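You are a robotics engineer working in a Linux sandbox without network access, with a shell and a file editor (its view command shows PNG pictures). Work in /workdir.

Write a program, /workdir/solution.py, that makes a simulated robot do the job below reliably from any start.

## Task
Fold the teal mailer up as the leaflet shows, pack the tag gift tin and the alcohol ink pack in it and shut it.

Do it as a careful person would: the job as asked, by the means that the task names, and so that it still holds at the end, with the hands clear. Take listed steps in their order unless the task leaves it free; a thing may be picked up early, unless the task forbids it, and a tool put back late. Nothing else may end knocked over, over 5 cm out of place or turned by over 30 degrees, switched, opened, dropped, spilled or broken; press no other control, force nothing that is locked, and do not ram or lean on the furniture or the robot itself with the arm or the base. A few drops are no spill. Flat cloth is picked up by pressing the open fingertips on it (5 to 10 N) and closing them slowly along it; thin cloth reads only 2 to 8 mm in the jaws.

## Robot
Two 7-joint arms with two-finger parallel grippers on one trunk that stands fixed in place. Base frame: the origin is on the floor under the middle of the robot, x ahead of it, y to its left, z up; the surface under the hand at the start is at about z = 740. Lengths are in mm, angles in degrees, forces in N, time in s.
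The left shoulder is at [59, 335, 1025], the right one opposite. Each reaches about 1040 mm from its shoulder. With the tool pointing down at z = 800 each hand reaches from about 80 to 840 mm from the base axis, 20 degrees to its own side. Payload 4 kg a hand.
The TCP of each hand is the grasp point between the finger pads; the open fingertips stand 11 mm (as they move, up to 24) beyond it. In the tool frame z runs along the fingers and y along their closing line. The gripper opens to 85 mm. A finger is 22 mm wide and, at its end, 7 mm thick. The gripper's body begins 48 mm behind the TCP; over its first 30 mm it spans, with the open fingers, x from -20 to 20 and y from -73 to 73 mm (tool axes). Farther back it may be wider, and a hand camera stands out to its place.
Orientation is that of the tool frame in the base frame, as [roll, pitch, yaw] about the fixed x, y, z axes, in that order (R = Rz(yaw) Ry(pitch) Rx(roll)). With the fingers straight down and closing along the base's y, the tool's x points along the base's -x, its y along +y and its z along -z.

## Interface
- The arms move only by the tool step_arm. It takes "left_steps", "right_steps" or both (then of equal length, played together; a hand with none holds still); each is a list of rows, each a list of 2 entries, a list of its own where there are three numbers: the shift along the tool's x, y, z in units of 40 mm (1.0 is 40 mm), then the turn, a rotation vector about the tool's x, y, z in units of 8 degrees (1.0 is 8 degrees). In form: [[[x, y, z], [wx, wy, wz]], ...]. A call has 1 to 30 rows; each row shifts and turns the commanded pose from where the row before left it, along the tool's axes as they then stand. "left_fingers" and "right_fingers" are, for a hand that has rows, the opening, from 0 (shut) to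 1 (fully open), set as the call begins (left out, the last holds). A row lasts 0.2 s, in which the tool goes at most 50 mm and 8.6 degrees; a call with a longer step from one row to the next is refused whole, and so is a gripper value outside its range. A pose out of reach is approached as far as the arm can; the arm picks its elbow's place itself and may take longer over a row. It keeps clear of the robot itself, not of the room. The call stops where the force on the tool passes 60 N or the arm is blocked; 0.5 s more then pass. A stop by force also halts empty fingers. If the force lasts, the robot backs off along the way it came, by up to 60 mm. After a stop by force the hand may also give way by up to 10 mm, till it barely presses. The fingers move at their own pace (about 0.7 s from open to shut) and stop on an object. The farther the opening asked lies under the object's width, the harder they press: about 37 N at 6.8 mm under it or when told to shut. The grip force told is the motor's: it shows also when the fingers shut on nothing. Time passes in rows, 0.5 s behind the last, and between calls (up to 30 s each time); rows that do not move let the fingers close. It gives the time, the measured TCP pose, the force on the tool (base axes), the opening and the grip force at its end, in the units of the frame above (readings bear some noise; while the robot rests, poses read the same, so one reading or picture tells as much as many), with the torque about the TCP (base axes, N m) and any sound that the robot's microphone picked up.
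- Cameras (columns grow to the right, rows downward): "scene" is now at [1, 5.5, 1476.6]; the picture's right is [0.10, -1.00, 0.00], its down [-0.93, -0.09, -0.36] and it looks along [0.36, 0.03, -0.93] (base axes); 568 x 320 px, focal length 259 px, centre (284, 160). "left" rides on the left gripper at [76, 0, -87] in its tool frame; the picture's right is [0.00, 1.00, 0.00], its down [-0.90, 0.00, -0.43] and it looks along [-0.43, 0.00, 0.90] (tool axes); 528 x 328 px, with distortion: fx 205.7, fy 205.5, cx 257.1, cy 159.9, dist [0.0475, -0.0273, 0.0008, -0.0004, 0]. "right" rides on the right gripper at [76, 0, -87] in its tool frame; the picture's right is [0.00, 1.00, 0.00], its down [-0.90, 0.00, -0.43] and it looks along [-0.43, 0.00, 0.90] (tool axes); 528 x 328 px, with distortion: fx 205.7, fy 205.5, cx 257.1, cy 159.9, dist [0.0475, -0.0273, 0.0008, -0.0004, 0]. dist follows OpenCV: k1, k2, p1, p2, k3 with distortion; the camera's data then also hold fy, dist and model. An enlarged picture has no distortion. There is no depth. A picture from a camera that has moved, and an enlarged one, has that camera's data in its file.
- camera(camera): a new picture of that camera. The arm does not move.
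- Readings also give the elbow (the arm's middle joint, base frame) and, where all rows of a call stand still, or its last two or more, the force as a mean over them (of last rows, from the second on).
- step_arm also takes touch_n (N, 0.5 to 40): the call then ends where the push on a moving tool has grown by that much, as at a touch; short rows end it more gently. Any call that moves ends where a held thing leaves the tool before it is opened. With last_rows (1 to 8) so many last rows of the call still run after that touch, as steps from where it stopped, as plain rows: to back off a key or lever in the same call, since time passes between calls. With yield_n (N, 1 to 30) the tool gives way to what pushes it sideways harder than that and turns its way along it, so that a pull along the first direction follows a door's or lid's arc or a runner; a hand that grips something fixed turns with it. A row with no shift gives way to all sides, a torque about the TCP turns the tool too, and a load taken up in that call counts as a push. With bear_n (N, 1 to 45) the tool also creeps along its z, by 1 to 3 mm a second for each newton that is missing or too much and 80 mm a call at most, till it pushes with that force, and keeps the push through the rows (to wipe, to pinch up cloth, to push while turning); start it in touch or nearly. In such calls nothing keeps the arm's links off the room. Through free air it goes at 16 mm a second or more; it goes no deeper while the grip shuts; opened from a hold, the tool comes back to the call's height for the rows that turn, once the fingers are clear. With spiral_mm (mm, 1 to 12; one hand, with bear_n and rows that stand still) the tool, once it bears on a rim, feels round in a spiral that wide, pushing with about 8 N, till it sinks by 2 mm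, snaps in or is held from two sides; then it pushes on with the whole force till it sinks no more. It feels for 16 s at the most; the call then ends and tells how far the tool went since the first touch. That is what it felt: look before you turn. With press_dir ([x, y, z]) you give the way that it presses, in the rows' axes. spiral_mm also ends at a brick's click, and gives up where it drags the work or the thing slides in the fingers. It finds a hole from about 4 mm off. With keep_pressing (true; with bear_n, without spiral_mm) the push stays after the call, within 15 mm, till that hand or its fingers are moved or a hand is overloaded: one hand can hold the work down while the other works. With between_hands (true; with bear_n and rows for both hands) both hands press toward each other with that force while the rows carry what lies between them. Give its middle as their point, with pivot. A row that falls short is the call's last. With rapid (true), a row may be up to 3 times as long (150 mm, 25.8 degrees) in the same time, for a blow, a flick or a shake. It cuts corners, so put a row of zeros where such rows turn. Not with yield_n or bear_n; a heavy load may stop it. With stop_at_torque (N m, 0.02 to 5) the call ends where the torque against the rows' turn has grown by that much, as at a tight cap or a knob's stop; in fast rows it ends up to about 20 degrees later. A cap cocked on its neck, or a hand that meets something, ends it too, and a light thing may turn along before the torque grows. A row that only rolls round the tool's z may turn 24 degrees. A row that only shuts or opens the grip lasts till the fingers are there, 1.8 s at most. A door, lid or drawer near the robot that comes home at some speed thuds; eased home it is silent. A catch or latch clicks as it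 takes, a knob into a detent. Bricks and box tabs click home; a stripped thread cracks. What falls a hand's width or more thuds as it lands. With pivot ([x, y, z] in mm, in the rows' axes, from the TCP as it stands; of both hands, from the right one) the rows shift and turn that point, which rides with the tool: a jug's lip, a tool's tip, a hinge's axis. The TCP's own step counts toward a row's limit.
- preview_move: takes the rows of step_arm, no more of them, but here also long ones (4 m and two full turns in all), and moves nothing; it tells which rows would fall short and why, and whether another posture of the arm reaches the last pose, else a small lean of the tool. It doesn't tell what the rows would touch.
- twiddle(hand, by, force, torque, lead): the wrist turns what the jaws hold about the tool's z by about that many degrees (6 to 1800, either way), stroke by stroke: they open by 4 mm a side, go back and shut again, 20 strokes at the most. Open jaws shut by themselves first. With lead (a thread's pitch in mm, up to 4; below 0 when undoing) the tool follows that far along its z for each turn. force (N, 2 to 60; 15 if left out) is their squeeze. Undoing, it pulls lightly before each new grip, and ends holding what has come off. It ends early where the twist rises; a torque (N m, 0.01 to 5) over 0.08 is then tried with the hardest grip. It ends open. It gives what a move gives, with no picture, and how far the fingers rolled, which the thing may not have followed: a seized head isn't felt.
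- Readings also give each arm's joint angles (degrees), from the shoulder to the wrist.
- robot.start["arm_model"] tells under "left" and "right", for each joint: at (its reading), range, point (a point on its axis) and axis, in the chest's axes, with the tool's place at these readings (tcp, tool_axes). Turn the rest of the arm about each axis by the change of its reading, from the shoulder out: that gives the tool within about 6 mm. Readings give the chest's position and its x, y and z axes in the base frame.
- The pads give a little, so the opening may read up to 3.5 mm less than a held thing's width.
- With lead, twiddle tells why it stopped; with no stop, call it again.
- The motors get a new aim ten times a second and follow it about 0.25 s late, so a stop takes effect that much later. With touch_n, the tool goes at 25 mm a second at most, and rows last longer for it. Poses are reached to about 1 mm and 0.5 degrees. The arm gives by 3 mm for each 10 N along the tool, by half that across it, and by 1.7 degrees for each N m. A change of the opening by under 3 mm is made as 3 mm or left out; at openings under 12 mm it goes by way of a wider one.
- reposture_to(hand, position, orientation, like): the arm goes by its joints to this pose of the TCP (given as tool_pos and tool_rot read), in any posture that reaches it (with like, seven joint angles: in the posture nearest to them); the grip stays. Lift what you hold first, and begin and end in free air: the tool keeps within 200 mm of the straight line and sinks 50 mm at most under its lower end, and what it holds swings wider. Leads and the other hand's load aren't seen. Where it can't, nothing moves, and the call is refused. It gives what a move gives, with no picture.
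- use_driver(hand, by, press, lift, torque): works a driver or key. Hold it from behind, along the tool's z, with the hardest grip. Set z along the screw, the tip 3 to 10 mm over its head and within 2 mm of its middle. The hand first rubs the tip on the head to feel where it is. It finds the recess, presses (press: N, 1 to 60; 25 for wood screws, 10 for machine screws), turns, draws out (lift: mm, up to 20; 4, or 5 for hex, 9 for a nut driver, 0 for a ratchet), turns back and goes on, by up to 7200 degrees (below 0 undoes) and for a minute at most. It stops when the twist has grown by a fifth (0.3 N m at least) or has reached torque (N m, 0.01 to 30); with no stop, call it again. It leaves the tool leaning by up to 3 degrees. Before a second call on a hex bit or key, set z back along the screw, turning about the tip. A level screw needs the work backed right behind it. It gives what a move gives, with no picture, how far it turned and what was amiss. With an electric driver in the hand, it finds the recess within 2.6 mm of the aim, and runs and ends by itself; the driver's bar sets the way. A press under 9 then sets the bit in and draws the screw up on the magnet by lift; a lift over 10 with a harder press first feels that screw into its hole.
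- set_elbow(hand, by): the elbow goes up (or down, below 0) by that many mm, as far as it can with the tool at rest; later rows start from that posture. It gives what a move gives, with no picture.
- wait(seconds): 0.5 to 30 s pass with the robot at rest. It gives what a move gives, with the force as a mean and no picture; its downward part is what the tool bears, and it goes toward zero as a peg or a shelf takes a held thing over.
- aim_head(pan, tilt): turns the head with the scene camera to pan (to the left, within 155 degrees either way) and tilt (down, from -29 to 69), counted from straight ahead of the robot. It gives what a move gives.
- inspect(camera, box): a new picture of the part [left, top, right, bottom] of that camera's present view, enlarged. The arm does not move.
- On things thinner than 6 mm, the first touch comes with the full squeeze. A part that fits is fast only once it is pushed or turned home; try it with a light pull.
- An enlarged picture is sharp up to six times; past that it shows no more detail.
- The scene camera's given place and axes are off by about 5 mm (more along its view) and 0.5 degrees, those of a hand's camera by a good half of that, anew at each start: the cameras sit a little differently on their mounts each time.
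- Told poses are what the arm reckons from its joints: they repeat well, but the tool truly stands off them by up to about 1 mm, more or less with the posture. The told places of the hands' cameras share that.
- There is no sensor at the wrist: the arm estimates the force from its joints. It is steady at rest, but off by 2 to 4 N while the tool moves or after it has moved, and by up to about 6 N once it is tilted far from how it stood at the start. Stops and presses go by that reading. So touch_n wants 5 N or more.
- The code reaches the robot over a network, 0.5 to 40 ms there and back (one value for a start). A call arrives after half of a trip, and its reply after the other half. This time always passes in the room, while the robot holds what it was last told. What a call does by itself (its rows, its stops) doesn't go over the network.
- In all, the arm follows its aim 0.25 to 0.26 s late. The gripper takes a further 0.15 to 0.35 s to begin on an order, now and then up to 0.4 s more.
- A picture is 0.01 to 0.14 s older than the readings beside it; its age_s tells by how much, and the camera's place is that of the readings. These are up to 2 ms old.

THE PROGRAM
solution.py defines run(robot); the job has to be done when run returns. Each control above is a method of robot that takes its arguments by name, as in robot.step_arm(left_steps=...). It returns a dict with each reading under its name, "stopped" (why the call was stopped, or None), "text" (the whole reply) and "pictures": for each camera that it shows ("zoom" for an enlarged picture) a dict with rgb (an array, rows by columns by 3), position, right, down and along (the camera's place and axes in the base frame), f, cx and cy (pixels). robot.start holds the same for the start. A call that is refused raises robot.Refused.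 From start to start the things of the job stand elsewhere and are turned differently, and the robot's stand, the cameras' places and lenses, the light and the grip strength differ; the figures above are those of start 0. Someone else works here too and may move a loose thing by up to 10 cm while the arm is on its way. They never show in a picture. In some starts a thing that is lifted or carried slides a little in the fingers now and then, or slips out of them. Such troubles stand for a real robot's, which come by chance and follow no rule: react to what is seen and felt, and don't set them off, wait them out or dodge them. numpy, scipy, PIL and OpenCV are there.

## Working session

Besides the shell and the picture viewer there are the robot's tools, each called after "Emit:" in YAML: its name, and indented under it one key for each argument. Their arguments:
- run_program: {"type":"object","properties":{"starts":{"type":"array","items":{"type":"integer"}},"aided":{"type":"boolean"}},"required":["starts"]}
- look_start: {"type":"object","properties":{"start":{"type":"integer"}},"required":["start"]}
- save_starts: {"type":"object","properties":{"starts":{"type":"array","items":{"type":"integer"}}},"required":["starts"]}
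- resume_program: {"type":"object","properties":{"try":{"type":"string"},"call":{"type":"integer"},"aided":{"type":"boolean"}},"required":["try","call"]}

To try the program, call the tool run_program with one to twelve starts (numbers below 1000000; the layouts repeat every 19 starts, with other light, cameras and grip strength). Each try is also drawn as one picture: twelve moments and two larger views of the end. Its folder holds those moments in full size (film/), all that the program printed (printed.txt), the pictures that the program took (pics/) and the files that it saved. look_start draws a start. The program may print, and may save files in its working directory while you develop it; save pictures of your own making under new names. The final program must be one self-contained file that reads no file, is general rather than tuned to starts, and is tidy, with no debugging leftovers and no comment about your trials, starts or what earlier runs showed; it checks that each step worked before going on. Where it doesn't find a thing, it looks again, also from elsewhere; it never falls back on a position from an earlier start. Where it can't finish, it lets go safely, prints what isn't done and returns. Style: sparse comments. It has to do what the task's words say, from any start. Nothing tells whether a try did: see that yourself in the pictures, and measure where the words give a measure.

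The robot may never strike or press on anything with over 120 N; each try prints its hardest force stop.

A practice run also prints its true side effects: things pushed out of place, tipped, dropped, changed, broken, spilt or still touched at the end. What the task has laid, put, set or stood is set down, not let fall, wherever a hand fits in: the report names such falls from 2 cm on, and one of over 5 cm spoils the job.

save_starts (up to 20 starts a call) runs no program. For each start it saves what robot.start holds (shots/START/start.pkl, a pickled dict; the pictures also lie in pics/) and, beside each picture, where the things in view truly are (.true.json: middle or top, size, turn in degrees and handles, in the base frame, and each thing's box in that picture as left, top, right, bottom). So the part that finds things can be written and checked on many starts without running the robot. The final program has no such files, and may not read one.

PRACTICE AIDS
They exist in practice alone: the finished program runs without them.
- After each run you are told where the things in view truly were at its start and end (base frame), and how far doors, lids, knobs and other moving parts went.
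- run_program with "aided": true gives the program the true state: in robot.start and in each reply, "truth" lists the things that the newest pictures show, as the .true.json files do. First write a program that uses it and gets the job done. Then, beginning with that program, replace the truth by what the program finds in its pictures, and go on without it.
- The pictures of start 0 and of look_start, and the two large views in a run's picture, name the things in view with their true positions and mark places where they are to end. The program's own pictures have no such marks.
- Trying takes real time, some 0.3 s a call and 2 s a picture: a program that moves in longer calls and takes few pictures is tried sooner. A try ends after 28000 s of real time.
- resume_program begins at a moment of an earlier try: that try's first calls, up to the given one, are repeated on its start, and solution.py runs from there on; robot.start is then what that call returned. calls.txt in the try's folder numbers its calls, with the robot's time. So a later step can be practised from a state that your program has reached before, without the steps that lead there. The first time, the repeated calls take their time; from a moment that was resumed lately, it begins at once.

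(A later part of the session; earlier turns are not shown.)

```bash
cd /workdir; cat dev/job.py; cat dev/dbg.py; cat dev/r.py; cat dev/mk; cat dev/lg
```

```text
CARD = 2.7
HALF = CARD / 2
SIDE = {"left": -1, "right": 1}
OTHER = {"left": "right", "right": "left"}


def azimuth(hand, cam):
    """cam is given for the right hand; the left hand gets its mirror image."""
    return cam if hand == "right" else -180 - cam


def lowest(cam, lean):
    R = tool_axes(cam, *lean)
    return vec(-11 * np.clip(30 * R[2, 0], -1, 1), -7 * np.clip(30 * R[2, 1], -1, 1), TIP)


def leading(cam, way, opening=0):
    """The fingertips' edge that leads when the hand moves the given way."""
    x, y, _ = np.round(way @ tool_axes(cam, 0, 0))
    return vec(11 * x, (7 + opening / 2) * y, tip_length(opening))


class Job:
    def __init__(self, robot):
        self.robot, self.arms = robot, Arms(robot)
        self.box = None

    def go(self, hand, poses, grip=None, **options):
        return self.arms.go({hand: poses}, None if grip is None else {hand: grip}, **options)

    def shifted(self, hand, by):
        return self.arms.aim[hand] + np.r_[self.box.R @ by, 0, 0, 0]

    def force(self, hand):
        return self.arms.force(hand) @ self.box.R

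    def lag(self, hand):
        return (self.arms.measured(hand) - self.arms.aim[hand])[:3] @ self.box.R

    def rise(self, hand, z):
        if self.arms.aim[hand][2] < TABLE + TIP + z:
            self.go(hand, self.shifted(hand, Z * (TABLE + TIP + z - self.arms.aim[hand][2])))

    def park(self, **cams):
        """Takes hands out to their own sides and turns them there."""
        ways, goals = {}, {}
        for hand, cam in cams.items():
            now = self.arms.aim[hand] = self.arms.measured(hand)
            goal = goals[hand] = vec(410, -SIDE[hand] * 270, TABLE + 220, cam - 90, 0, 0)
            ways[hand] = [np.r_[now[:2], max(now[2], TABLE + 150), now[3:]], np.r_[goal[:3], now[3:]]]
            if self.arms.last[hand + "_joint angles"][5] > 0:
                ways[hand][1][4:] = 0
        self.arms.go(ways, dict.fromkeys(cams, 0), speed=45)
        for hand in cams:
            if self.arms.tangled(hand):
                self.arms.reposture(hand, goals[hand])
        self.arms.go(goals)

    def stand_by(self, left=-90, right=-90):
        self.park(left=left, right=right)

    def hold(self, hand, place, cam, lean, force=(0, 0, 20), height=110):
        """Pins the card to the table with the shut fingers."""
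        p, point = vec(*place, CARD), lowest(cam, lean)
        up = -tool_axes(0, *lean)[:, 2]
        self.go(hand, [self.box.pose(p + h * up, cam, lean, point) for h in (height, 8)], 0)
        tare = self.force(hand)
        self.go(hand, self.box.pose(p - 4 * Z, cam, lean, point), speed=5)
        for _ in range(3):
            miss = self.force(hand) - tare - force
            if np.abs(miss).max() > 2.5:
                self.go(hand, self.shifted(hand, np.clip(miss / (2.6, 2.6, 3.5), -4, 4)), speed=4)
        show(self.arms, self.box, 'hold', [hand])

    def let_go(self, hand, height=110):
        up = -tool_axes(*self.arms.aim[hand][3:])[:, 2]
        self.go(hand, [self.arms.aim[hand] + np.r_[h * up, 0, 0, 0] for h in (14, height)])

    def at_edge(self, hinge, out, length, angle, cam, lean=(0, 0), over=0):
        """The pose that meets a flap's edge at that angle, the fingertips reaching past it by over."""
        along, inner = out * cos(angle) + Z * sin(angle), Z * cos(angle) - out * sin(angle)
        down = tool_axes(cam, *lean)[:, 2]
        p = hinge + length * along - HALF * inner + over * (down if down @ inner < 0 else -along)
        return self.box.pose(p, cam, lean, leading(cam, -out))

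    def pry(self, hand, hinge, out, length, cam, push, top, rows, sag=0):
        """Lifts a flat flap by the friction of the fingertips against its edge."""
        normal = tool_axes(cam, 0, 0)[:, 0]
        normal *= np.sign(normal @ out)

        def at(angle, depth, dz=0):
            shift = self.box.R @ (-depth * spin(np.cross(out, Z), angle) @ normal + dz * Z)
            return self.at_edge(hinge, out, length, angle, cam) + np.r_[shift, 0, 0, 0]

        self.go(hand, [at(0, -5, 50), at(0, -5, 5)], 0)
        tare = self.force(hand)
        self.go(hand, at(0, -5, -2), speed=3)
        dz = self.arms.measured(hand)[2] - at(0, 0)[2]
        self.go(hand, at(0, 3, dz - 0.6), speed=3)
        felt = (self.force(hand) - tare) @ normal
        depth = 3 + np.clip((push - felt) / 1.8, -2, 7)
        log('  pry felt %.1f lag %.1f depth %.1f' % (felt, self.lag(hand) @ normal, depth))
        arc = [at(a, depth + sag * min(a / 25, 1), dz) for a in np.linspace(0, top, rows + 1)]
        self.go(hand, [at(0, depth, dz - 0.6), *arc], speed=40)
        angles(self.arms, self.box, 'pried', [hand], [hand])
        self.go(hand, at(top, -14), speed=12)

    def locate(self, cams=('left', 'right', 'scene')):
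        for c in cams:
            t = truth(self.robot.camera(camera=c))
            if 'teal mailer' in t:
                self.box = tframe(t)
                return

    def shove(self, goal, seat, start, cam, flip=1):
        """Cages the blank between two fingertips that slide on the table, and takes it to the goal."""
        box = self.box

        def poses(frame, place, z):
            return {h: frame.pose((flip * SIDE[h] * place[0], place[1], z[h]), azimuth(h, cam) + 90 * (1 - flip)) for h in HANDS}

        def move(*stages, **options):
            self.arms.go({h: [s[h] for s in stages] for h in HANDS}, {h: 0 for h in HANDS}, **options)

        move(*(poses(box, start, dict.fromkeys(HANDS, z)) for z in (90, 6)))
        z = dict.fromkeys(HANDS, -2)
        move(poses(box, start, z), speed=4)
        z = {h: z[h] + self.lag(h)[2] - 0.7 for h in HANDS}
        show(self.arms, box, 'touch')
        move(poses(box, seat, z), speed=8)
        turn, hub = wrap(goal.yaw - box.yaw), vec(0, 67, 0)
        frames = []
        for s in np.linspace(0, 1, 3 + int(abs(turn) / 8))[1:]:
            yaw = box.yaw + s * turn
            frames.append(Frame(*((1 - s) * box.world(hub) + s * goal.world(hub) - spin(Z, yaw) @ hub)[:2], yaw))
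        move(*(poses(f, seat, z) for f in frames), speed=18)
        show(self.arms, box, 'shoved')
        move(*(poses(frames[-1], start, dict.fromkeys(HANDS, z)) for z in (8, 100)))
        self.locate()
        log('slide from', box.o, box.yaw, 'goal', goal.o, goal.yaw, 'got', self.box.o, self.box.yaw)

    def turn(self, goal):
        self.stand_by(0, -180)
        self.shove(goal, (120.5, 129.5), (150, 139), -180)

    def advance(self, goal):
        self.stand_by()
        self.locate()
        self.shove(goal, (149.5, -69), (163, -83), -90)

    def fold_front(self):
        self.stand_by()
        self.locate()
        self.hold("left", (0, 25), -90, (-26, 0), (0, 4, 24))
        hinge = vec(24, -56.5, HALF)
        for i in range(5):
            self.pry("right", hinge, -Y, 68.5, -90, 12, 42, 6)
            t = angles(self.arms, self.box, 'free')
            self.locate(['right'])
            if t.get('FW', 0) > 8:
                break
        else:
            raise SystemExit
        hinge = hinge + 40 * X
        B = lambda a, L=68.5: self.at_edge(hinge, -Y, L, a, -90, (np.interp(a, [14, 90], [0, 22]), np.interp(a, [14, 40, 90], [-12, -20, 0])), np.interp(a, [14, 30], [9, 12]))
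        self.go("right", [B(25, 85), B(14, 80), B(14)], speed=15)
        self.go("right", [B(a) for a in np.linspace(14, 154, 16)], speed=20); angles(self.arms, self.box, 'top', hs=['right'])
        self.robot.wait(seconds=8); angles(self.arms, self.box, 'dwell', hs=['right'])
        self.go("right", [B(a) for a in np.linspace(150, 70, 10)], speed=20); angles(self.arms, self.box, 'rest')
        self.rise("right", 130)
        self.let_go("left", 130)

    def fold_back(self):
        self.stand_by()
        self.go("right", self.box.pose((150, 200, 100), -109))
        self.locate()
        self.hold("left", (27, 20), -90, (-15, 0), (-1, -2, 20))
        hinge = vec(97, 56.5, HALF)
        for i in range(4):
            self.pry("right", hinge, Y, 164.7, -109, 7, 40, 8, 1)
            t = angles(self.arms, self.box, 'free')
            if t.get('BW', 0) > 5:
                break
        else:
            raise SystemExit
        hinge = vec(101, 56.5, HALF)
        B = lambda a, L=160: self.at_edge(hinge, Y, L, a, -90, (np.interp(a, [10, 40, 75, 115], [0, 28, 28, 5]), np.interp(a, [60, 120], [0, 8])), np.interp(a, [6, 12, 80, 110], [14, 15, 15, 30]))
        self.go("right", [B(20, 190), B(6, 175), B(6)], speed=15)
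        cur = 6
        for top in (30, 74):
            self.go("right", [B(a) for a in np.linspace(cur, top, 6)[1:]], speed=25); t = angles(self.arms, self.box, top, hs=['right']); cur = top
            if top == 30 and t.get('BW', 0) < 15: raise SystemExit
        self.go("right", [B(a) for a in np.linspace(74, 22, 6)], speed=25)
        self.let_go("left", 120)
        self.hold("left", (-195, -10), -90, (-15, 0), (0, 0, 20))
        self.go("right", [B(a) for a in np.linspace(22, 108, 11)[1:]], speed=25); angles(self.arms, self.box, 108, hs=['right'])

        def C(a):
            u, length, ly = (np.interp(a, (108, 122, 132), k) for k in ((101, 55, 40), (130, 100, 62), (8, 24, 14)))
            return self.at_edge(vec(u, 56.5, HALF), Y, length, a, -90, (9, ly))

        for lo, hi in ((108, 132), (132, 144), (144, 150), (150, 155)):
            self.go("right", [C(a) for a in np.linspace(lo, hi, 5)], speed=15, rest=4); SEEN.clear(); angles(self.arms, self.box, hi, ['right', 'scene'], hs=['right']); joints(self.arms, 'right')
        self.robot.wait(seconds=8); angles(self.arms, self.box, 'dwell', ['right', 'scene'], hs=['right'])
        self.go("right", [C(a) for a in np.linspace(150, 108, 8)] + [B(a) for a in (100, 90, 78)] + [B(78, 190)], speed=25)
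        self.go("right", self.box.pose((190, 150, 170), -90))
        self.let_go("left", 130)
        angles(self.arms, self.box, 'rest', ['scene', 'right'])

    def fold_ears(self, hand):
        s, other = SIDE[hand], OTHER[hand]
        cam = azimuth(hand, -180)
        self.stand_by(0, -180)
        self.locate()
        self.hold(other, (-s * 200, -5), azimuth(other, -180), (-s * 12, 0), (0, 0, 15))
        for back, lean, reach, z, top in ((1, 41, 36, 21, 145), (-1, 0, 38, 38, 148)):
            def at(a, off=0):
                turn = spin(X, -back * 1) @ spin(Z, -s * back * a)
                angles = tool_angles(turn @ tool_axes(cam, s * lean, 0), cam - s * back * a)
                p = vec(s * 89.8, back * 56.5, HALF) + turn @ vec(s * reach, 0, z)
                return self.box.pose(p, angles[0], angles[1:], (0, 0, TIP + off))

            self.go(hand, [at(-15, 110), at(-15, 50)], 45); joints(self.arms, hand)
            self.go(hand, at(-15), speed=20)
            self.go(hand, [], 0, rest=3)
            angles(self.arms, self.box, 'pinch w%.1f' % self.arms.opening(hand), [hand], [hand])
            for lo, hi in ((-15, 50), (50, 100), (100, top)):
                self.go(hand, [at(a) for a in np.linspace(lo, hi, 8)[1:]]); joints(self.arms, hand)
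            angles(self.arms, self.box, 'over', [hand], [hand])
            self.robot.wait(seconds=4)
            self.go(hand, [at(a) for a in np.linspace(135, 90, 7)])
            self.go(hand, [], 24, rest=2)
            self.go(hand, at(90, 90)); joints(self.arms, hand)
            angles(self.arms, self.box, 'rest', [hand, 'scene'], [hand])
            if back > 0:
                self.go(hand, self.shifted(hand, 125 * Z)); joints(self.arms, hand)
                self.arms.reposture(hand, self.box.pose((s * 200, -70, 230), cam))
        self.let_go(other, 130)

    def fold_side(self, hand):
        s, other = SIDE[hand], OTHER[hand]
        cam, out = azimuth(hand, -360), s * X
        self.park(**{hand: cam, other: -90})
        self.locate()
        self.hold(other, (-s * 20, -4), -90, (-s * 6, 0), (-s * 3, 0, 24), 130); joints(self.arms, other)
        hinge = vec(s * 165.7, -14, HALF)
        n = hand[0].upper()
        for i in range(5):
            self.pry(hand, hinge, out, 68.8, cam, 10, 55, 7)
            t = angles(self.arms, self.box, 'free', [hand])
            if t.get(n + 'IW', 0) + t.get(n + 'WT', 0) > 8:
                break
        else:
            raise SystemExit
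        B = lambda a, L=68.8: self.at_edge(hinge + Z * np.interp(a, [90, 180], [0, 4]), out, L, a, cam, (s * np.interp(a, [14, 100, 170], [8, 8, 20]), 0), np.interp(a, [14, 30, 100, 170], [9, 12, 14, 26]))
        self.go(hand, [B(25, 85), B(12, 80), B(12)], speed=15)
        self.go(hand, [B(a) for a in np.linspace(12, 180, 16)[1:]], speed=20); angles(self.arms, self.box, 180, [hand], [hand])
        self.robot.wait(seconds=5)
        self.go(hand, [B(a) for a in np.linspace(170, 70, 8)], speed=20); angles(self.arms, self.box, 'rest', [hand])
        hinge = vec(s * 93.3, -14, HALF)
        for i in range(5):
            self.pry(hand, hinge, out, 77, cam, 8, 50, 7)
            t = angles(self.arms, self.box, 'free', [hand])
            if t.get(n + 'OW', 0) > 15:
                break
        else:
            raise SystemExit

        def fold(a, gap=0):
            ridge = hinge + max((spin(-s * Y, a) @ vec(s * r, 0, z) for r, z in ((76, 0), (69.1, -HALF))), key=lambda p: s * p[0])
            return self.box.pose(ridge + gap * out - 12 * Z, cam, (s * np.interp(a, [45, 90], [0, 12]), 0), leading(cam, -out))

        self.go(hand, [fold(35, 20), fold(15, 8)], speed=20)
        self.go(hand, [fold(a) for a in np.linspace(15, 88, 9)], speed=20); angles(self.arms, self.box, 88, [hand], [hand])
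        self.robot.wait(seconds=3)
        self.go(hand, [fold(a) for a in (75, 60, 45)] + [fold(40, 25)], speed=20); angles(self.arms, self.box, 'rest', [hand], [hand])
        self.roll(hand)

    def roll(self, hand):
        s, other = SIDE[hand], OTHER[hand]
        A = lambda tag: angles(self.arms, self.box, tag, [hand], HANDS)

        def ridge(a, off):
            p = vec(s * 93.3, -18, HALF) + spin(-s * Y, a) @ vec(s * (77 + off), 0, -1)
            return self.box.pose(p, azimuth(hand, -360), (s * np.interp(a, [46, 90], [30, 1]), -2))

        def sweep(a, r=54):
            p = vec(s * 88, -5, 74) + spin(-s * Y, a) @ vec(-s * r, 0, HALF)
            return self.box.pose(p, -90, (-s * np.interp(a, [55, 85], [42, 48]), 0), leading(-90, s * X))

        self.go(hand, [ridge(47, 24), ridge(47, 6)], 0)
        self.go(hand, ridge(47, -4), speed=4); A('touch')
        self.go(hand, [ridge(a, -4) for a in (60, 70, 80, 90)], speed=10); A('90')
        self.go(hand, ridge(90.5, -8), speed=4); A('press')
        self.go(other, [self.shifted(other, 24 * Z), self.box.pose((-s * 25, -6, 90), -90, (-s * 15, 0)), sweep(-25, 70), sweep(-8)])
        self.go(other, [sweep(a) for a in np.linspace(0, 76, 9)], speed=10); A(76)
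        clicks = 0
        for home in (94, 96, 98):
            self.arms.go({other: sweep(home), hand: ridge(93, -9)}, speed=4, rest=2); A(home)
            for off in (-13, -17, -21, -25):
                self.arms.go({other: sweep(home + 1), hand: ridge(94, off)}, speed=3, rest=2); clicks += self.arms.last['text'].count('click'); A(off)
                if clicks > 1: break
            if clicks > 1: break
        self.go(other, [sweep(70), sweep(30)], speed=10); A('back')
        self.go(hand, ridge(94, -26), speed=4, rest=2); A('seat')
        self.go(hand, [self.shifted(hand, Z * z) for z in (25, 90)], speed=15); A('off')
        self.go(other, self.box.pose((-s * 40, -20, 150), -90, (-s * 20, 0)))

    def preload(self, hand, e):
        self.arms.aim[hand] = self.shifted(hand, -vec(*e))

    def pick(self, hand, name, depth, cam):
        t = truth(self.robot.camera(camera='scene'))[name]
        (length, width, height), c = t['size'], t['centre']
        cam = cam + wrap(t['yaw'] - cam, 180)
        at = lambda z: vec(c[0], c[1], TABLE + z + tip_length(width), cam, 0, 0)
        self.go(hand, [at(100), at(height + 25)], 85)
        self.go(hand, at(height - depth), speed=15)
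        self.go(hand, [], width - 8, rest=5)
        log('  grip', self.arms.opening(hand), self.arms.last[hand + '_grip_force'])
        self.go(hand, at(height - depth + 90), speed=15)

    def pack(self):
        self.locate()
        self.pick("right", "alcohol ink pack", 18, -180)
        P = lambda z: self.box.pose((0, 2, z + 10), -90, (0, 0), (0, 0, tip_length(55)))
        self.go("right", [P(90), P(12)], speed=25)
        self.go("right", P(1.5), speed=4, rest=2); angles(self.arms, self.box, 'down', ['right'], ['right'])
        self.go("right", [], 66, rest=3)
        self.go("right", P(110), speed=25)
        self.park(right=-90)
        self.pick("left", "tag gift tin", 11, -90)
        P = lambda z, v=-5: self.box.pose((0, v, z + 6), 0, (0, -4), (0, 0, tip_length(57)))
        self.go("left", [P(90, -40), P(85), P(50)], speed=25); angles(self.arms, self.box, 'in', ['left'], ['left'])
        for z in (44, 40, 37, 34, 31):
            self.go("left", P(z), speed=4, rest=2); angles(self.arms, self.box, z, ['left'], ['left'])
            if self.lag("left")[2] > 1.5: break
        self.go("left", [], 62, rest=3)
        self.go("left", [P(85), P(110, -40)], speed=15)
        self.stand_by(0, -180)
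        t = truth(self.robot.camera(camera='scene')); log([(n, self.box.local(t[n]['centre']), t[n]['yaw'], t[n]['tilt']) for n in ('tag gift tin', 'alcohol ink pack') if n in t])

    def wings(self):
        self.locate()
        pivot = vec(0, 57.3, 70.25)

        def at(hand, psi, lam, rake, off=0):
            s = SIDE[hand]
            lid, wing = spin(X, lam), spin(Z, -s * psi)
            cam = azimuth(hand, -180)
            angles = tool_angles(lid @ wing @ tool_axes(cam, s * rake, 0), cam - s * psi)
            return self.box.pose(pivot + lid @ (s * 82 * X + wing @ vec(s * 43, 0, 70)), angles[0], angles[1:], (0, 0, TIP + off))

        both = lambda *stages, **o: self.arms.go({h: [at(h, *k) for k in stages] for h in HANDS}, **o)
        A = lambda tag: (angles(self.arms, self.box, tag, ['scene'], HANDS), [joints(self.arms, h) for h in HANDS])
        self.arms.go({h: self.box.pose((SIDE[h] * 230, 40, 200), azimuth(h, -180)) for h in HANDS}, dict.fromkeys(HANDS, 30))
        both((0, 0, 5, 50)); both((0, 0, 5), speed=15)
        self.arms.go({}, dict.fromkeys(HANDS, 0), rest=4)
        both(*((a, 0, 5) for a in np.linspace(0, 95, 9)[1:]))
        self.arms.go({}, dict.fromkeys(HANDS, 13), rest=3)
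        both((95, 0, -7))
        self.arms.go({}, dict.fromkeys(HANDS, 0), rest=4); A('regrip %.1f %.1f' % tuple(map(self.arms.opening, HANDS)))
        both(*((95 - a / 15, a, -7) for a in np.linspace(0, 34, 7)[1:])); A('34')
        self.go("left", [], 16, rest=3)
        self.go("left", at("left", 93, 34, -7, 70))
        self.go("left", [self.box.pose((-170, -20, 260), 45), self.box.pose((-170, 0, 260), -90)], 0)
        P = lambda lam, gap=0: self.box.pose(pivot + spin(X, lam) @ vec(np.interp(lam, [35, 60], [-50, -25]), HALF + gap, np.interp(lam, [35, 65, 88], [150, 165, 181])), -90, (-5, 0), (11, 0, TIP))
        self.go("left", [self.box.pose((-50, 20, 250), -90), P(28, 10), P(34)]); A('behind')
        self.go("right", [], 16, rest=3)
        self.go("right", at("right", 93, 34, -7, 70))
        self.go("right", self.box.pose((180, -10, 200), -360), 0)
        self.press("right", (98, -5, 71.6), -360, (5, 0), 18, 80)
        self.go("left", [P(a) for a in np.linspace(35, 89, 9)[1:]], speed=15); angles(self.arms, self.box, 89, ['scene', 'left'], HANDS)
        rim = vec(-25, -57.85, 70.25)
        Q = lambda a: self.box.pose(rim + spin(X, 90 + a) @ vec(0, CARD, np.interp(a, [0, 72], [43, 35])), -90, (-5, 0), (-11, 0, TIP))
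        for lo, hi in ((0, 40), (40, 72)):
            self.go("left", [Q(a) for a in np.linspace(lo, hi, 5)], speed=10); angles(self.arms, self.box, hi, ['scene', 'left'], HANDS)
        self.robot.wait(seconds=3)
        E = lambda v, z: self.box.pose((-25, v, z), -90, (-5, 0), (-11, 0, TIP))
        self.go("left", [Q(50), E(-105, 60), E(-130, 80)], speed=15); angles(self.arms, self.box, 'rest', ['scene', 'left'], HANDS)
        for v, z in ((-105, 88), (-85, 83), (-68, 77), (-52, 74)):
            self.go("left", E(v, z), speed=10); angles(self.arms, self.box, v, ['scene', 'left'], HANDS)
        self.go("left", E(-52, 63), speed=4); angles(self.arms, self.box, 'pin', ['scene', 'left'], HANDS)
        self.let_go("right", 100)
        L = lambda lam, gap=0: self.box.pose(pivot + spin(X, lam) @ vec(50, HALF + gap, 65), -360, (15, 5), (0, 0, TIP + 4))
        self.go("right", [L(30, 20), L(40)])
        for lam in (55, 65, 74):
            self.go("right", L(lam), speed=6); angles(self.arms, self.box, lam, ['scene', 'left'], HANDS)
        self.go("left", [E(-54, 76), E(-90, 110), self.box.pose((-150, -90, 160), -90)], speed=15)
        for lam in (84, 92):
            self.go("right", L(lam), speed=6); angles(self.arms, self.box, lam, ['scene', 'right'], HANDS)
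        self.robot.wait(seconds=4)
        self.go("right", L(50, 40), speed=10)
        self.stand_by()
        angles(self.arms, self.box, 'end', ['scene', 'right', 'left'])

    def press(self, hand, p, cam, lean, force, height):
        up = -tool_axes(0, *lean)[:, 2]
        self.go(hand, [self.box.pose(vec(*p) + h * up, cam, lean) for h in (height, 8)], 0)
        self.go(hand, self.box.pose(vec(*p) - Z * force / 2, cam, lean), speed=5)


import builtins, pickle
np.set_printoptions(precision=1, suppress=True, linewidth=200)
_log=open('log.txt','w'); NCALL=[0]; EL={}; SEEN={}
def log(*a): builtins.print(*a,file=_log,flush=True)
def trace(r):
    NCALL[0]+=1
    for h in HANDS:
        if abs(r[h+'_elbow'][1])>520 and abs(r[h+'_elbow'][1]-EL.get(h,0))>15: log('  ELBOW t=%.1f'%r['clock'],h,np.array(r[h+'_elbow'])); EL[h]=r[h+'_elbow'][1]
    for l in r['text'].split('\n'):
        if not any(l.startswith(k) for k in ('clock','left_','right_','left joints','right joints','chest','head','truth','stops so far')): log('  TEXT t=%.1f'%r['clock'],l[:200])
def truth(r): return {t['name']:t for t in r.get('truth',[])} if not isinstance(r.get('truth'),dict) else {t['name']:t for t in r['truth']['things']}
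def short(n): return ''.join(w[0] for w in n.split()[2:]).upper() if n not in('teal mailer lid',) else 'LID'
def tframe(t): m=t['teal mailer']; return Frame(m['centre'][0],m['centre'][1],m['yaw'])
def joints(a,h): log('   J',h,np.array(a.last[h+'_joint angles']).round().astype(int),'el',np.array(a.last[h+'_elbow']).round().astype(int))
def show(a,F,tag,hs=HANDS):
    log(tag,'t=%.1f'%a.last['clock'],*['| %s e%s F%s w%.1f j%.0f,%.0f'%(h[0],(a.measured(h)-a.aim[h])[:3]@F.R,a.force(h)@F.R,a.opening(h),*a.last[h+'_joint angles'][5:]) for h in hs])
def angles(a,F,tag,cams=('right',),hs=()):
    t={}
    for c in cams: t.update(truth(a.robot.camera(camera=c)))
    s=' '.join(('%s=%.0f' if abs(x['now'])>5 else '%s=%.1f')%(short(n),x['now']) for n,x in sorted(t.items()) if 'now' in x and abs(x['now']-SEEN.get(n,0))>1.5)
    SEEN.update({n:x['now'] for n,x in t.items() if 'now' in x and abs(x['now']-SEEN.get(n,0))>1.5})
    if 'teal mailer' in t:
        m=t['teal mailer']; s+=' M%s y%d t%d'%(F.local(m['centre']),m['yaw'],m['tilt'])
    log(' >>',tag,'t=%.1f'%a.last['clock'],s,*['| %s e%s F%s'%(h[0],(a.measured(h)-a.aim[h])[:3]@F.R,a.force(h)@F.R) for h in hs]); return {short(n):x['now'] for n,x in t.items() if 'now' in x}
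from scipy.spatial import cKDTree
def _box(x0,x1,y0,y1,z0,z1,s=4):
    g=[np.linspace(a,b,max(2,int(abs(b-a)/s)+1)) for a,b in((x0,x1),(y0,y1),(z0,z1))]
    P=np.stack(np.meshgrid(*g,indexing='ij'),-1); m=np.zeros(P.shape[:3],bool)
    m[[0,-1]]=1;m[:,[0,-1]]=1;m[:,:,[0,-1]]=1; return P[m]
def cyl(r,z0,z1):
    a,z=np.meshgrid(np.linspace(0,6.28,50),np.arange(z0,z1,5)); return np.stack([r*np.cos(a),r*np.sin(a),z],-1).reshape(-1,3)
def _hand(w=0):
    f=w/85; tip=24.2-13.2*f**2.5; o=w/2; P=[]
    for s in (1,-1):
        P+=[_box(-11,11,s*o,s*(o+7),tip-6,tip),_box(-11,11,s*o,s*(o+12),tip-37,tip-6)]
        for z in np.arange(-85,tip-29,4):
            y=np.interp(z,[-85,-65,-50,-25,-15,-5],[42,62,55,38,25,12])*(1-f)+f*np.interp(z,[-85,-65,-48,-35,-20],[42,66,74,70,55])
            x=13 if z>-30 else 19.5
            P.append(_box(-x,x,s*(0 if z<-48 else o*(z+48)/(tip+19)),s*y,z,z+.1))
    P+=[cyl(38,-140,-85),cyl(46,-300,-140),_box(65,98,-14,14,-115,-83),_box(37,70,-10,10,-120,-105),_box(37,78,-50,50,-170,-138)]
    return np.vstack(P)
_HC={}
def watch(a,paths,grip):
    n=max(map(len,paths.values())); best=(1e9,0)
    for i in sorted({*range(0,n,2),n-1}):
        P=[]
        for h in HANDS:
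            w=int(round(grip.get(h,a.opening(h))/17))*17
            if w not in _HC: _HC[w]=_hand(w)[::3]
            q=paths[h][i] if h in paths else a.aim[h]; P.append(_HC[w]@tool_axes(*q[3:]).T+q[:3])
        if np.linalg.norm(P[0].mean(0)-P[1].mean(0))<330: best=min(best,(cKDTree(P[0]).query(P[1],distance_upper_bound=25)[0].min(),i))
    if best[0]<20: log('  NEAR t=%.1f hands %.0f mm at row %d/%d'%(a.last['clock'],*best,n))

def run(robot):
    j=Job(robot); j.locate(['scene','left','right'])
    try:
        for s in STEPS: log('==',s); eval('j.'+s)
    except SystemExit: log('ABORT')
#!/bin/bash
cd /workdir/dev; (cat core.py dbg.py job.py r.py; python3 -c "import sys; print('STEPS=',sys.argv[1:])" "$@") > ../solution.py
#!/bin/bash
d=$(ls -d /workdir/runs/* | sort -V | tail -1); [ -n "$1" ] && [ "$1" != "-" ] && d=$(ls -d /workdir/runs/$1*|tail -1)
cat $d/log.txt | cut -c1-220 | sed 's/  */ /g; s/\[ /[/g'; cat $d/printed.txt | tail -15
```

```bash
cd /workdir; dev/lg 055; ls runs | tail -5; ls runs/055*; cat runs/055*/calls.txt | tail -80 | cut -c1-110
```

```text
== pack()
 grip 54.5 21.6
 >> down t=452.6 BW=89 FW=89 LFE=90 LIW=91 LOW=90 LWT=89 RBE=90 RFE=90 RIW=91 ROW=90 RWT=88 M[0. 0. 1.] y-90 t0 | r e[0.4 -0.3 1.5] F[-0. -1.5 4.8]
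 grip 56.8 24.4
 >> in t=472.7 M[0. 0. 1.] y-90 t0 | l e[-0. -0.4 1.5] F[0.5 0.5 -0.8]
 >> 44 t=474.0 M[0. 0. 1.] y-90 t0 | l e[-0.2 -0.7 0.5] F[0.3 1.3 -0.8]
 >> 40 t=475.1 M[0. 0. 1.] y-90 t0 | l e[-0. -0.5 1.1] F[1. 1. -1.]
 >> 37 t=476.3 M[0. 0. 1.] y-90 t0 | l e[-0. -0.6 0.9] F[0.7 1.5 -1. ]
 >> 34 t=477.4 M[0. 0. 1.] y-90 t0 | l e[-0.1 -0.7 0.6] F[0.7 1.6 -0.8]
 >> 31 t=478.5 M[0. 0. 1.] y-90 t0 | l e[-0. -0.4 2.1] F[1.1 1.7 0.6]
[('tag gift tin', array([1., -6., 39.]), -90.0, 0), ('alcohol ink pack', array([0., 1., 17.]), 0.0, 0)]
== wings()
 >> regrip 2.6 3.3 t=502.3 LLW=94 M[1. -1. 1.] y-89 t0 | l e[0.2 -0. 1. ] F[-1.9 0.2 -0.2] | r e[0.6 1.5 -0.1] F[1.5 -0.7 0.1]
 J left [27 36 1 82 -4 68 -29] el [285 220 1363]
 J right [27 38 -3 80 -2 68 -34] el [293 -216 1356]
 >> 34 t=504.1 LLW=92 LID=32 M[1. 2. 2.] y-90 t0 | l e[0.2 0.5 1.2] F[0. 1.8 4. ] | r e[0.6 1.7 0.1] F[1. -0.3 1. ]
 J left [65 26 28 124 24 13 -66] el [143 165 1403]
 J right [66 27 25 121 28 16 -74] el [146 -155 1398]
 >> behind t=515.1 BW=91 LLW=87 M[0. 2. 1.] y-90 t0 | l e[1.1 1. 0.6] F[0.8 2.1 -0.2] | r e[0.4 1.5 0.2] F[-0.1 -1.8 2.2]
 J left [10 30 -32 89 13 63 136] el [262 301 1393]
 J right [66 27 25 121 28 16 -74] el [146 -155 1398]
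 >> 89 t=528.1 LIW=93 LID=86 TF=4.0 M[0. 2. 1.] y-90 t0 | l e[0.5 0.8 1.1] F[-0.5 0.8 1.5] | r e[-0.4 2.2 8.6] F[1.3 -3.2 17.7]
 >> 40 t=529.7 FW=91 TF=37 M[0. 2. 1.] y-90 t0 | l e[0.2 -0.6 1. ] F[1.1 -3.5 4.1] | r e[-0.6 2.5 8.6] F[0.7 -2.4 17.6]
 >> 72 t=531.3 TF=55 M[1. 8. 1.] y-92 t0 | l e[-0.4 -2.5 2.2] F[-2.6 -5.2 8.1] | r e[0.1 4.2 8.6] F[1.7 -0.7 15.8]
 >> rest t=536.5 LWT=87 LID=74 TF=30 M[1. 8. 1.] y-92 t0 | l e[0.4 0.7 0.9] F[0.3 1.2 -1.3] | r e[0.1 4.3 8.5] F[1.6 -0.7 16. ]
 >> -105 t=538.5 M[1. 8. 1.] y-92 t0 | l e[0.5 0.8 0.2] F[1.1 -0.1 -0.7] | r e[0.1 4.3 8.5] F[1.7 -0.7 16.1]
 >> -85 t=539.6 TF=35 M[1. 8. 1.] y-92 t0 | l e[0.4 -0.2 0.4] F[0.7 -0.9 0.8] | r e[0.1 4.3 8.5] F[1.7 -0.7 16.3]
 >> -68 t=540.6 LID=78 TF=40 M[1. 8. 1.] y-92 t0 | l e[-0.3 0.1 0.7] F[1.1 -1.6 1.3] | r e[0.1 4.3 8.5] F[1.7 -0.6 16.1]
 >> -52 t=541.5 LIW=95 LID=85 TF=35 M[1. 8. 1.] y-92 t0 | l e[0.2 -0.4 0.5] F[0.5 -2.8 1.4] | r e[-0. 4.4 8.5] F[1.6 -0.7 16.2]
 >> pin t=542.7 LWT=85 LID=88 M[1. 8. 1.] y-92 t0 | l e[0.4 0.2 7.1] F[-1.9 -4.1 14. ] | r e[-0. 4.4 8.5] F[1.5 -0.3 15.8]
 >> 55 t=546.8 TF=37 M[1. 8. 1.] y-92 t0 | l e[0.5 0.1 6.9] F[-2. -4.5 14.2] | r e[0.3 1.6 -0.3] F[2.3 -1.5 -1.2]
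 >> 65 t=547.7 M[1. 8. 1.] y-92 t0 | l e[0.5 0.1 6.8] F[-2.1 -4.5 14.2] | r e[1. 1.3 -0.5] F[-0.3 -0.9 0.2]
 NEAR t=547.7 hands 19 mm at row 1/2
 >> 74 t=548.7 M[1. 8. 1.] y-92 t0 | l e[0.5 0.1 6.8] F[-1.9 -4.7 14.1] | r e[0.2 1.4 -0.4] F[0.1 -1. -0.2]
 >> 84 t=552.9 LID=82 RIW=93 RLW=88 TF=30 M[1. 8. 1.] y-92 t0 | l e[0.7 -0. 0.3] F[0.9 0.6 0.2] | r e[0.1 2.2 0.3] F[0.7 -0.4 0.8]
 >> 92 t=553.9 LID=87 | l e[0.7 -0.1 0.4] F[0.9 0.6 0.1] | r e[0.1 2. 3. ] F[1.6 -1.5 6.4]
 >> end t=571.2 LID=76 TF=28
051_start10
052_start10
053_start10
054_start10
055_start10
calls.txt
film
film.png
log.txt
pics
printed.txt
solution.py
330 481.8 s step_arm
331 484.5 s step_arm
332 488.4 s step_arm
333 488.4 s camera
334 488.4 s camera
335 489.8 s step_arm
336 491.0 s step_arm
337 492.4 s step_arm
338 494.3 s step_arm
339 498.0 s step_arm
340 499.5 s step_arm
341 500.6 s step_arm
342 502.3 s step_arm
343 502.3 s camera
344 504.1 s step_arm
345 504.1 s camera
346 506.0 s step_arm
347 507.1 s step_arm
348 513.0 s step_arm
349 515.1 s step_arm
350 515.1 s camera
351 516.4 s step_arm
352 517.5 s step_arm
353 520.6 s step_arm
354 522.4 s step_arm
355 523.7 s step_arm
356 528.1 s step_arm
357 528.2 s camera
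358 528.2 s camera
359 529.7 s step_arm
360 529.7 s camera
361 529.8 s camera
362 531.3 s step_arm
363 531.3 s camera
364 531.3 s camera
365 534.8 s wait
366 536.5 s step_arm
367 536.6 s camera
368 536.6 s camera
369 538.5 s step_arm
370 538.5 s camera
371 538.5 s camera
372 539.6 s step_arm
373 539.6 s camera
374 539.6 s camera
375 540.6 s step_arm
376 540.6 s camera
377 540.6 s camera
378 541.5 s step_arm
379 541.5 s camera
380 541.5 s camera
381 542.7 s step_arm
382 542.7 s camera
383 542.7 s camera
384 544.2 s step_arm
385 545.5 s step_arm
386 546.8 s step_arm
387 546.8 s camera
388 546.8 s camera
389 547.7 s step_arm
390 547.7 s camera
391 547.8 s camera
392 548.7 s step_arm
393 548.7 s camera
394 548.7 s camera
395 552.0 s step_arm
396 552.9 s step_arm
397 553.0 s camera
398 553.0 s camera
399 553.9 s step_arm
400 553.9 s camera
401 553.9 s camera
402 558.4 s wait
403 560.8 s step_arm
404 562.8 s step_arm
405 569.3 s step_arm
406 571.2 s step_arm
407 571.2 s camera
408 571.2 s camera
409 571.3 s camera
```

```bash
cd /workdir; cat dev/g2.py dev/sh.py dev/vis.py dev/kin.py; ls runs/055*/pics | tail -40; ls runs/055*/film
```

```text
import sys,os; os.chdir('/tmp')
src=open('/workdir/dev/core.py').read()+open('/workdir/dev/dbg.py').read()+open('/workdir/dev/job.py').read()
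exec(src)
F0=Frame(0,0,0); H={w:_hand(w)[::2] for w in (0,30,55,85)}
def pts(q,w=0): return H[w]@tool_axes(*q[3:]).T+q[:3]-(0,0,TABLE)
def gap(P,Q): return cKDTree(P).query(Q)[0].min()
def plane(u0,u1,v0,v1,z0,z1): return _box(u0,u1,v0,v1,z0,z1,3)
FW=plane(-90,90,-57.8,-55.2,0,70); BWL=np.vstack([plane(-90,90,55.2,57.8,0,70),plane(-82,82,55.2,57.8,70,241),plane(-141,141,55.2,57.8,95,165)])
LW=plane(-94.6,-85.2,-57,57,0,72)
import sys,glob
sys.path.insert(0,'/workdir/dev')
from vis import sheet
run=sys.argv[1]; pat=sys.argv[2] if len(sys.argv)>2 else '*'
d=sorted(glob.glob('/workdir/runs/%s*'%('' if run=='-' else run)),key=lambda x:int(x.split('/')[-1].split('_')[0]))[-1]
f=sorted(sum([glob.glob(d+'/pics/'+p+'.png') for p in pat.split(',')],[]))
f=[x for x in f if not x.split('/')[-1].startswith('000_')]
if len(sys.argv)>5: f=eval('f[%s]'%sys.argv[5])
print(d,len(f))
sheet(f,'/workdir/view/a.png',int(sys.argv[3]) if len(sys.argv)>3 else 3,float(sys.argv[4]) if len(sys.argv)>4 else 1)
import json,glob,cv2,numpy as np
def load(p):
    d=json.load(open(p[:-4]+'.json')); d={k:(np.array(v) if isinstance(v,list) else v) for k,v in d.items()}
    d['rgb']=cv2.imread(p)[:,:,::-1].copy(); return d
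def project(pic,P):
    d=np.asarray(P,float)-pic['position']; z=d@pic['along']; x=d@pic['right']/z; y=d@pic['down']/z
    if 'dist' in pic:
        k1,k2,p1,p2,k3=pic['dist']; r=x*x+y*y; g=1+r*(k1+r*(k2+r*k3))
        x,y=x*g+2*p1*x*y+p2*(r+2*x*x),y*g+p1*(r+2*y*y)+2*p2*x*y
    return np.stack([pic['cx']+pic['f']*x,pic['cy']+pic.get('fy',pic['f'])*y],-1)
def ortho(pic,M,u0,u1,v0,v1,s,h=2.5):
    u,v=np.meshgrid(np.arange(u0,u1,1/s),np.arange(v1,v0,-1/s))
    P=np.stack([u,v,0*u+h],-1)@M[:3,:3].T+M[:3,3]
    q=(project(pic,P)-0.5).astype('f4')
    return cv2.remap(pic['rgb'],q[...,0],q[...,1],cv2.INTER_CUBIC)
def sheet(files,out,cols=3,scale=1):
    ims=[cv2.imread(f) for f in files]
    h=max(i.shape[0] for i in ims); w=max(i.shape[1] for i in ims)
    o=[]
    for f,i in zip(files,ims):
        c=np.zeros((h,w,3),'u1'); c[:i.shape[0],:i.shape[1]]=i
        cv2.putText(c,f.split('/')[-1][:-4],(4,14),0,0.5,(0,255,255),1); o.append(c)
    while len(o)%cols: o.append(o[0]*0)
    im=np.vstack([np.hstack(o[i:i+cols]) for i in range(0,len(o),cols)])
    cv2.imwrite(out,cv2.resize(im,None,fx=scale,fy=scale,interpolation=cv2.INTER_AREA if scale<1 else cv2.INTER_CUBIC))
import numpy as np, pickle
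from scipy.spatial.transform import Rotation as Rot
class Arm:
    def __init__(s,start,h):
        m=start['arm_model'][h]; s.h=h; s.at=np.array(m['at']); s.rng=np.array(m['range'])
        s.C=np.eye(4); s.C[:3,3]=start['chest position']
        s.p=np.array(m['point']); s.a=np.array(m['axis']); s.a/=np.linalg.norm(s.a,axis=1)[:,None]
        s.T0=np.eye(4); s.T0[:3,:3]=Rot.from_matrix(np.array(m['tool_axes']).T).as_matrix(); s.T0[:3,3]=m['tcp']
        s.K=[np.array([[0,-a[2],a[1]],[a[2],0,-a[0]],[-a[1],a[0],0]]) for a in s.a]
    def fk(s,q):
        M=s.C.copy(); P=[];Ax=[]
        for i,d in enumerate(np.radians(q-s.at)):
            P.append(M[:3,:3]@s.p[i]+M[:3,3]); Ax.append(M[:3,:3]@s.a[i])
            E=np.eye(4); K=s.K[i]; E[:3,:3]=np.eye(3)+np.sin(d)*K+(1-np.cos(d))*K@K; E[:3,3]=s.p[i]-E[:3,:3]@s.p[i]; M=M@E
        return M@s.T0,np.array(P),np.array(Ax)
    def ik(s,G,q,n=40,pull=0.15):
        q=np.array(q,float); lo,hi=s.rng.T; mid=(lo+hi)/2; half=(hi-lo)/2
        for it in range(n):
            M,P,Ax=s.fk(q)
            e=np.r_[G[:3,3]-M[:3,3],300*Rot.from_matrix(G[:3,:3]@M[:3,:3].T).as_rotvec()]
            J=np.vstack([np.cross(Ax,M[:3,3]-P).T,300*Ax.T])
            Ji=J.T@np.linalg.inv(J@J.T+100*np.eye(6))
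            x=(q-mid)/half; g=-np.sign(x)*np.maximum(abs(x)-0.8,0)*2
            el=np.r_[np.cross(Ax[:3],P[3]-P[:3])[:,2],0,0,0,0]/400*pull
            k=min(1,60/max(np.linalg.norm(e),1e-9))
            dq=Ji@e*k+(np.eye(7)-Ji@J)@(g+el)*(0.5 if it<n-5 else 0)
            q=np.clip(q+np.degrees(dq),lo,hi)
        M,P,_=s.fk(q)
        return q,np.linalg.norm(G[:3,3]-M[:3,3])+5*np.degrees(Rot.from_matrix(G[:3,:3]@M[:3,:3].T).magnitude()),P
420_left.json
420_left.png
422_scene.json
422_scene.png
423_left.json
423_left.png
425_scene.json
425_scene.png
426_left.json
426_left.png
428_scene.json
428_scene.png
429_left.json
429_left.png
433_scene.json
433_scene.png
434_left.json
434_left.png
436_scene.json
436_scene.png
437_left.json
437_left.png
439_scene.json
439_scene.png
440_left.json
440_left.png
443_scene.json
443_scene.png
444_right.json
444_right.png
446_scene.json
446_scene.png
447_right.json
447_right.png
453_scene.json
453_scene.png
454_right.json
454_right.png
455_left.json
455_left.png
00_438s.png
01_440s.png
02_484s.png
03_504s.png
04_528s.png
05_531s.png
06_538s.png
07_541s.png
08_543s.png
09_549s.png
10_554s.png
11_571s.png
```

View /workdir/runs/055_start10/film.png

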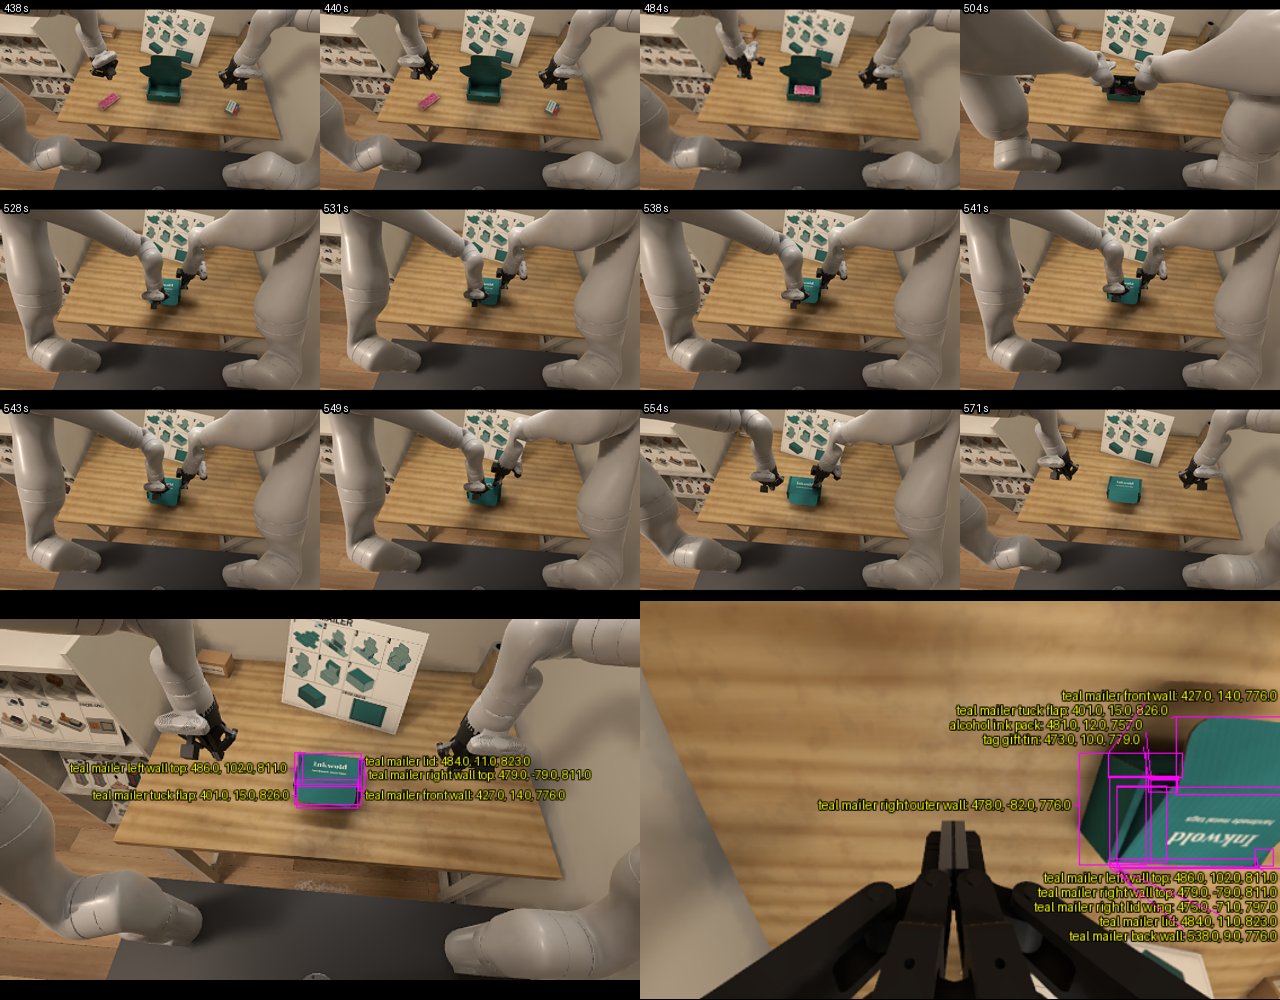

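```bash
cd /workdir; python3 dev/sh.py 055 '*scene,*left' 4 0.8 '-22:-6'
```

```text
/workdir/runs/055_start10 16
```

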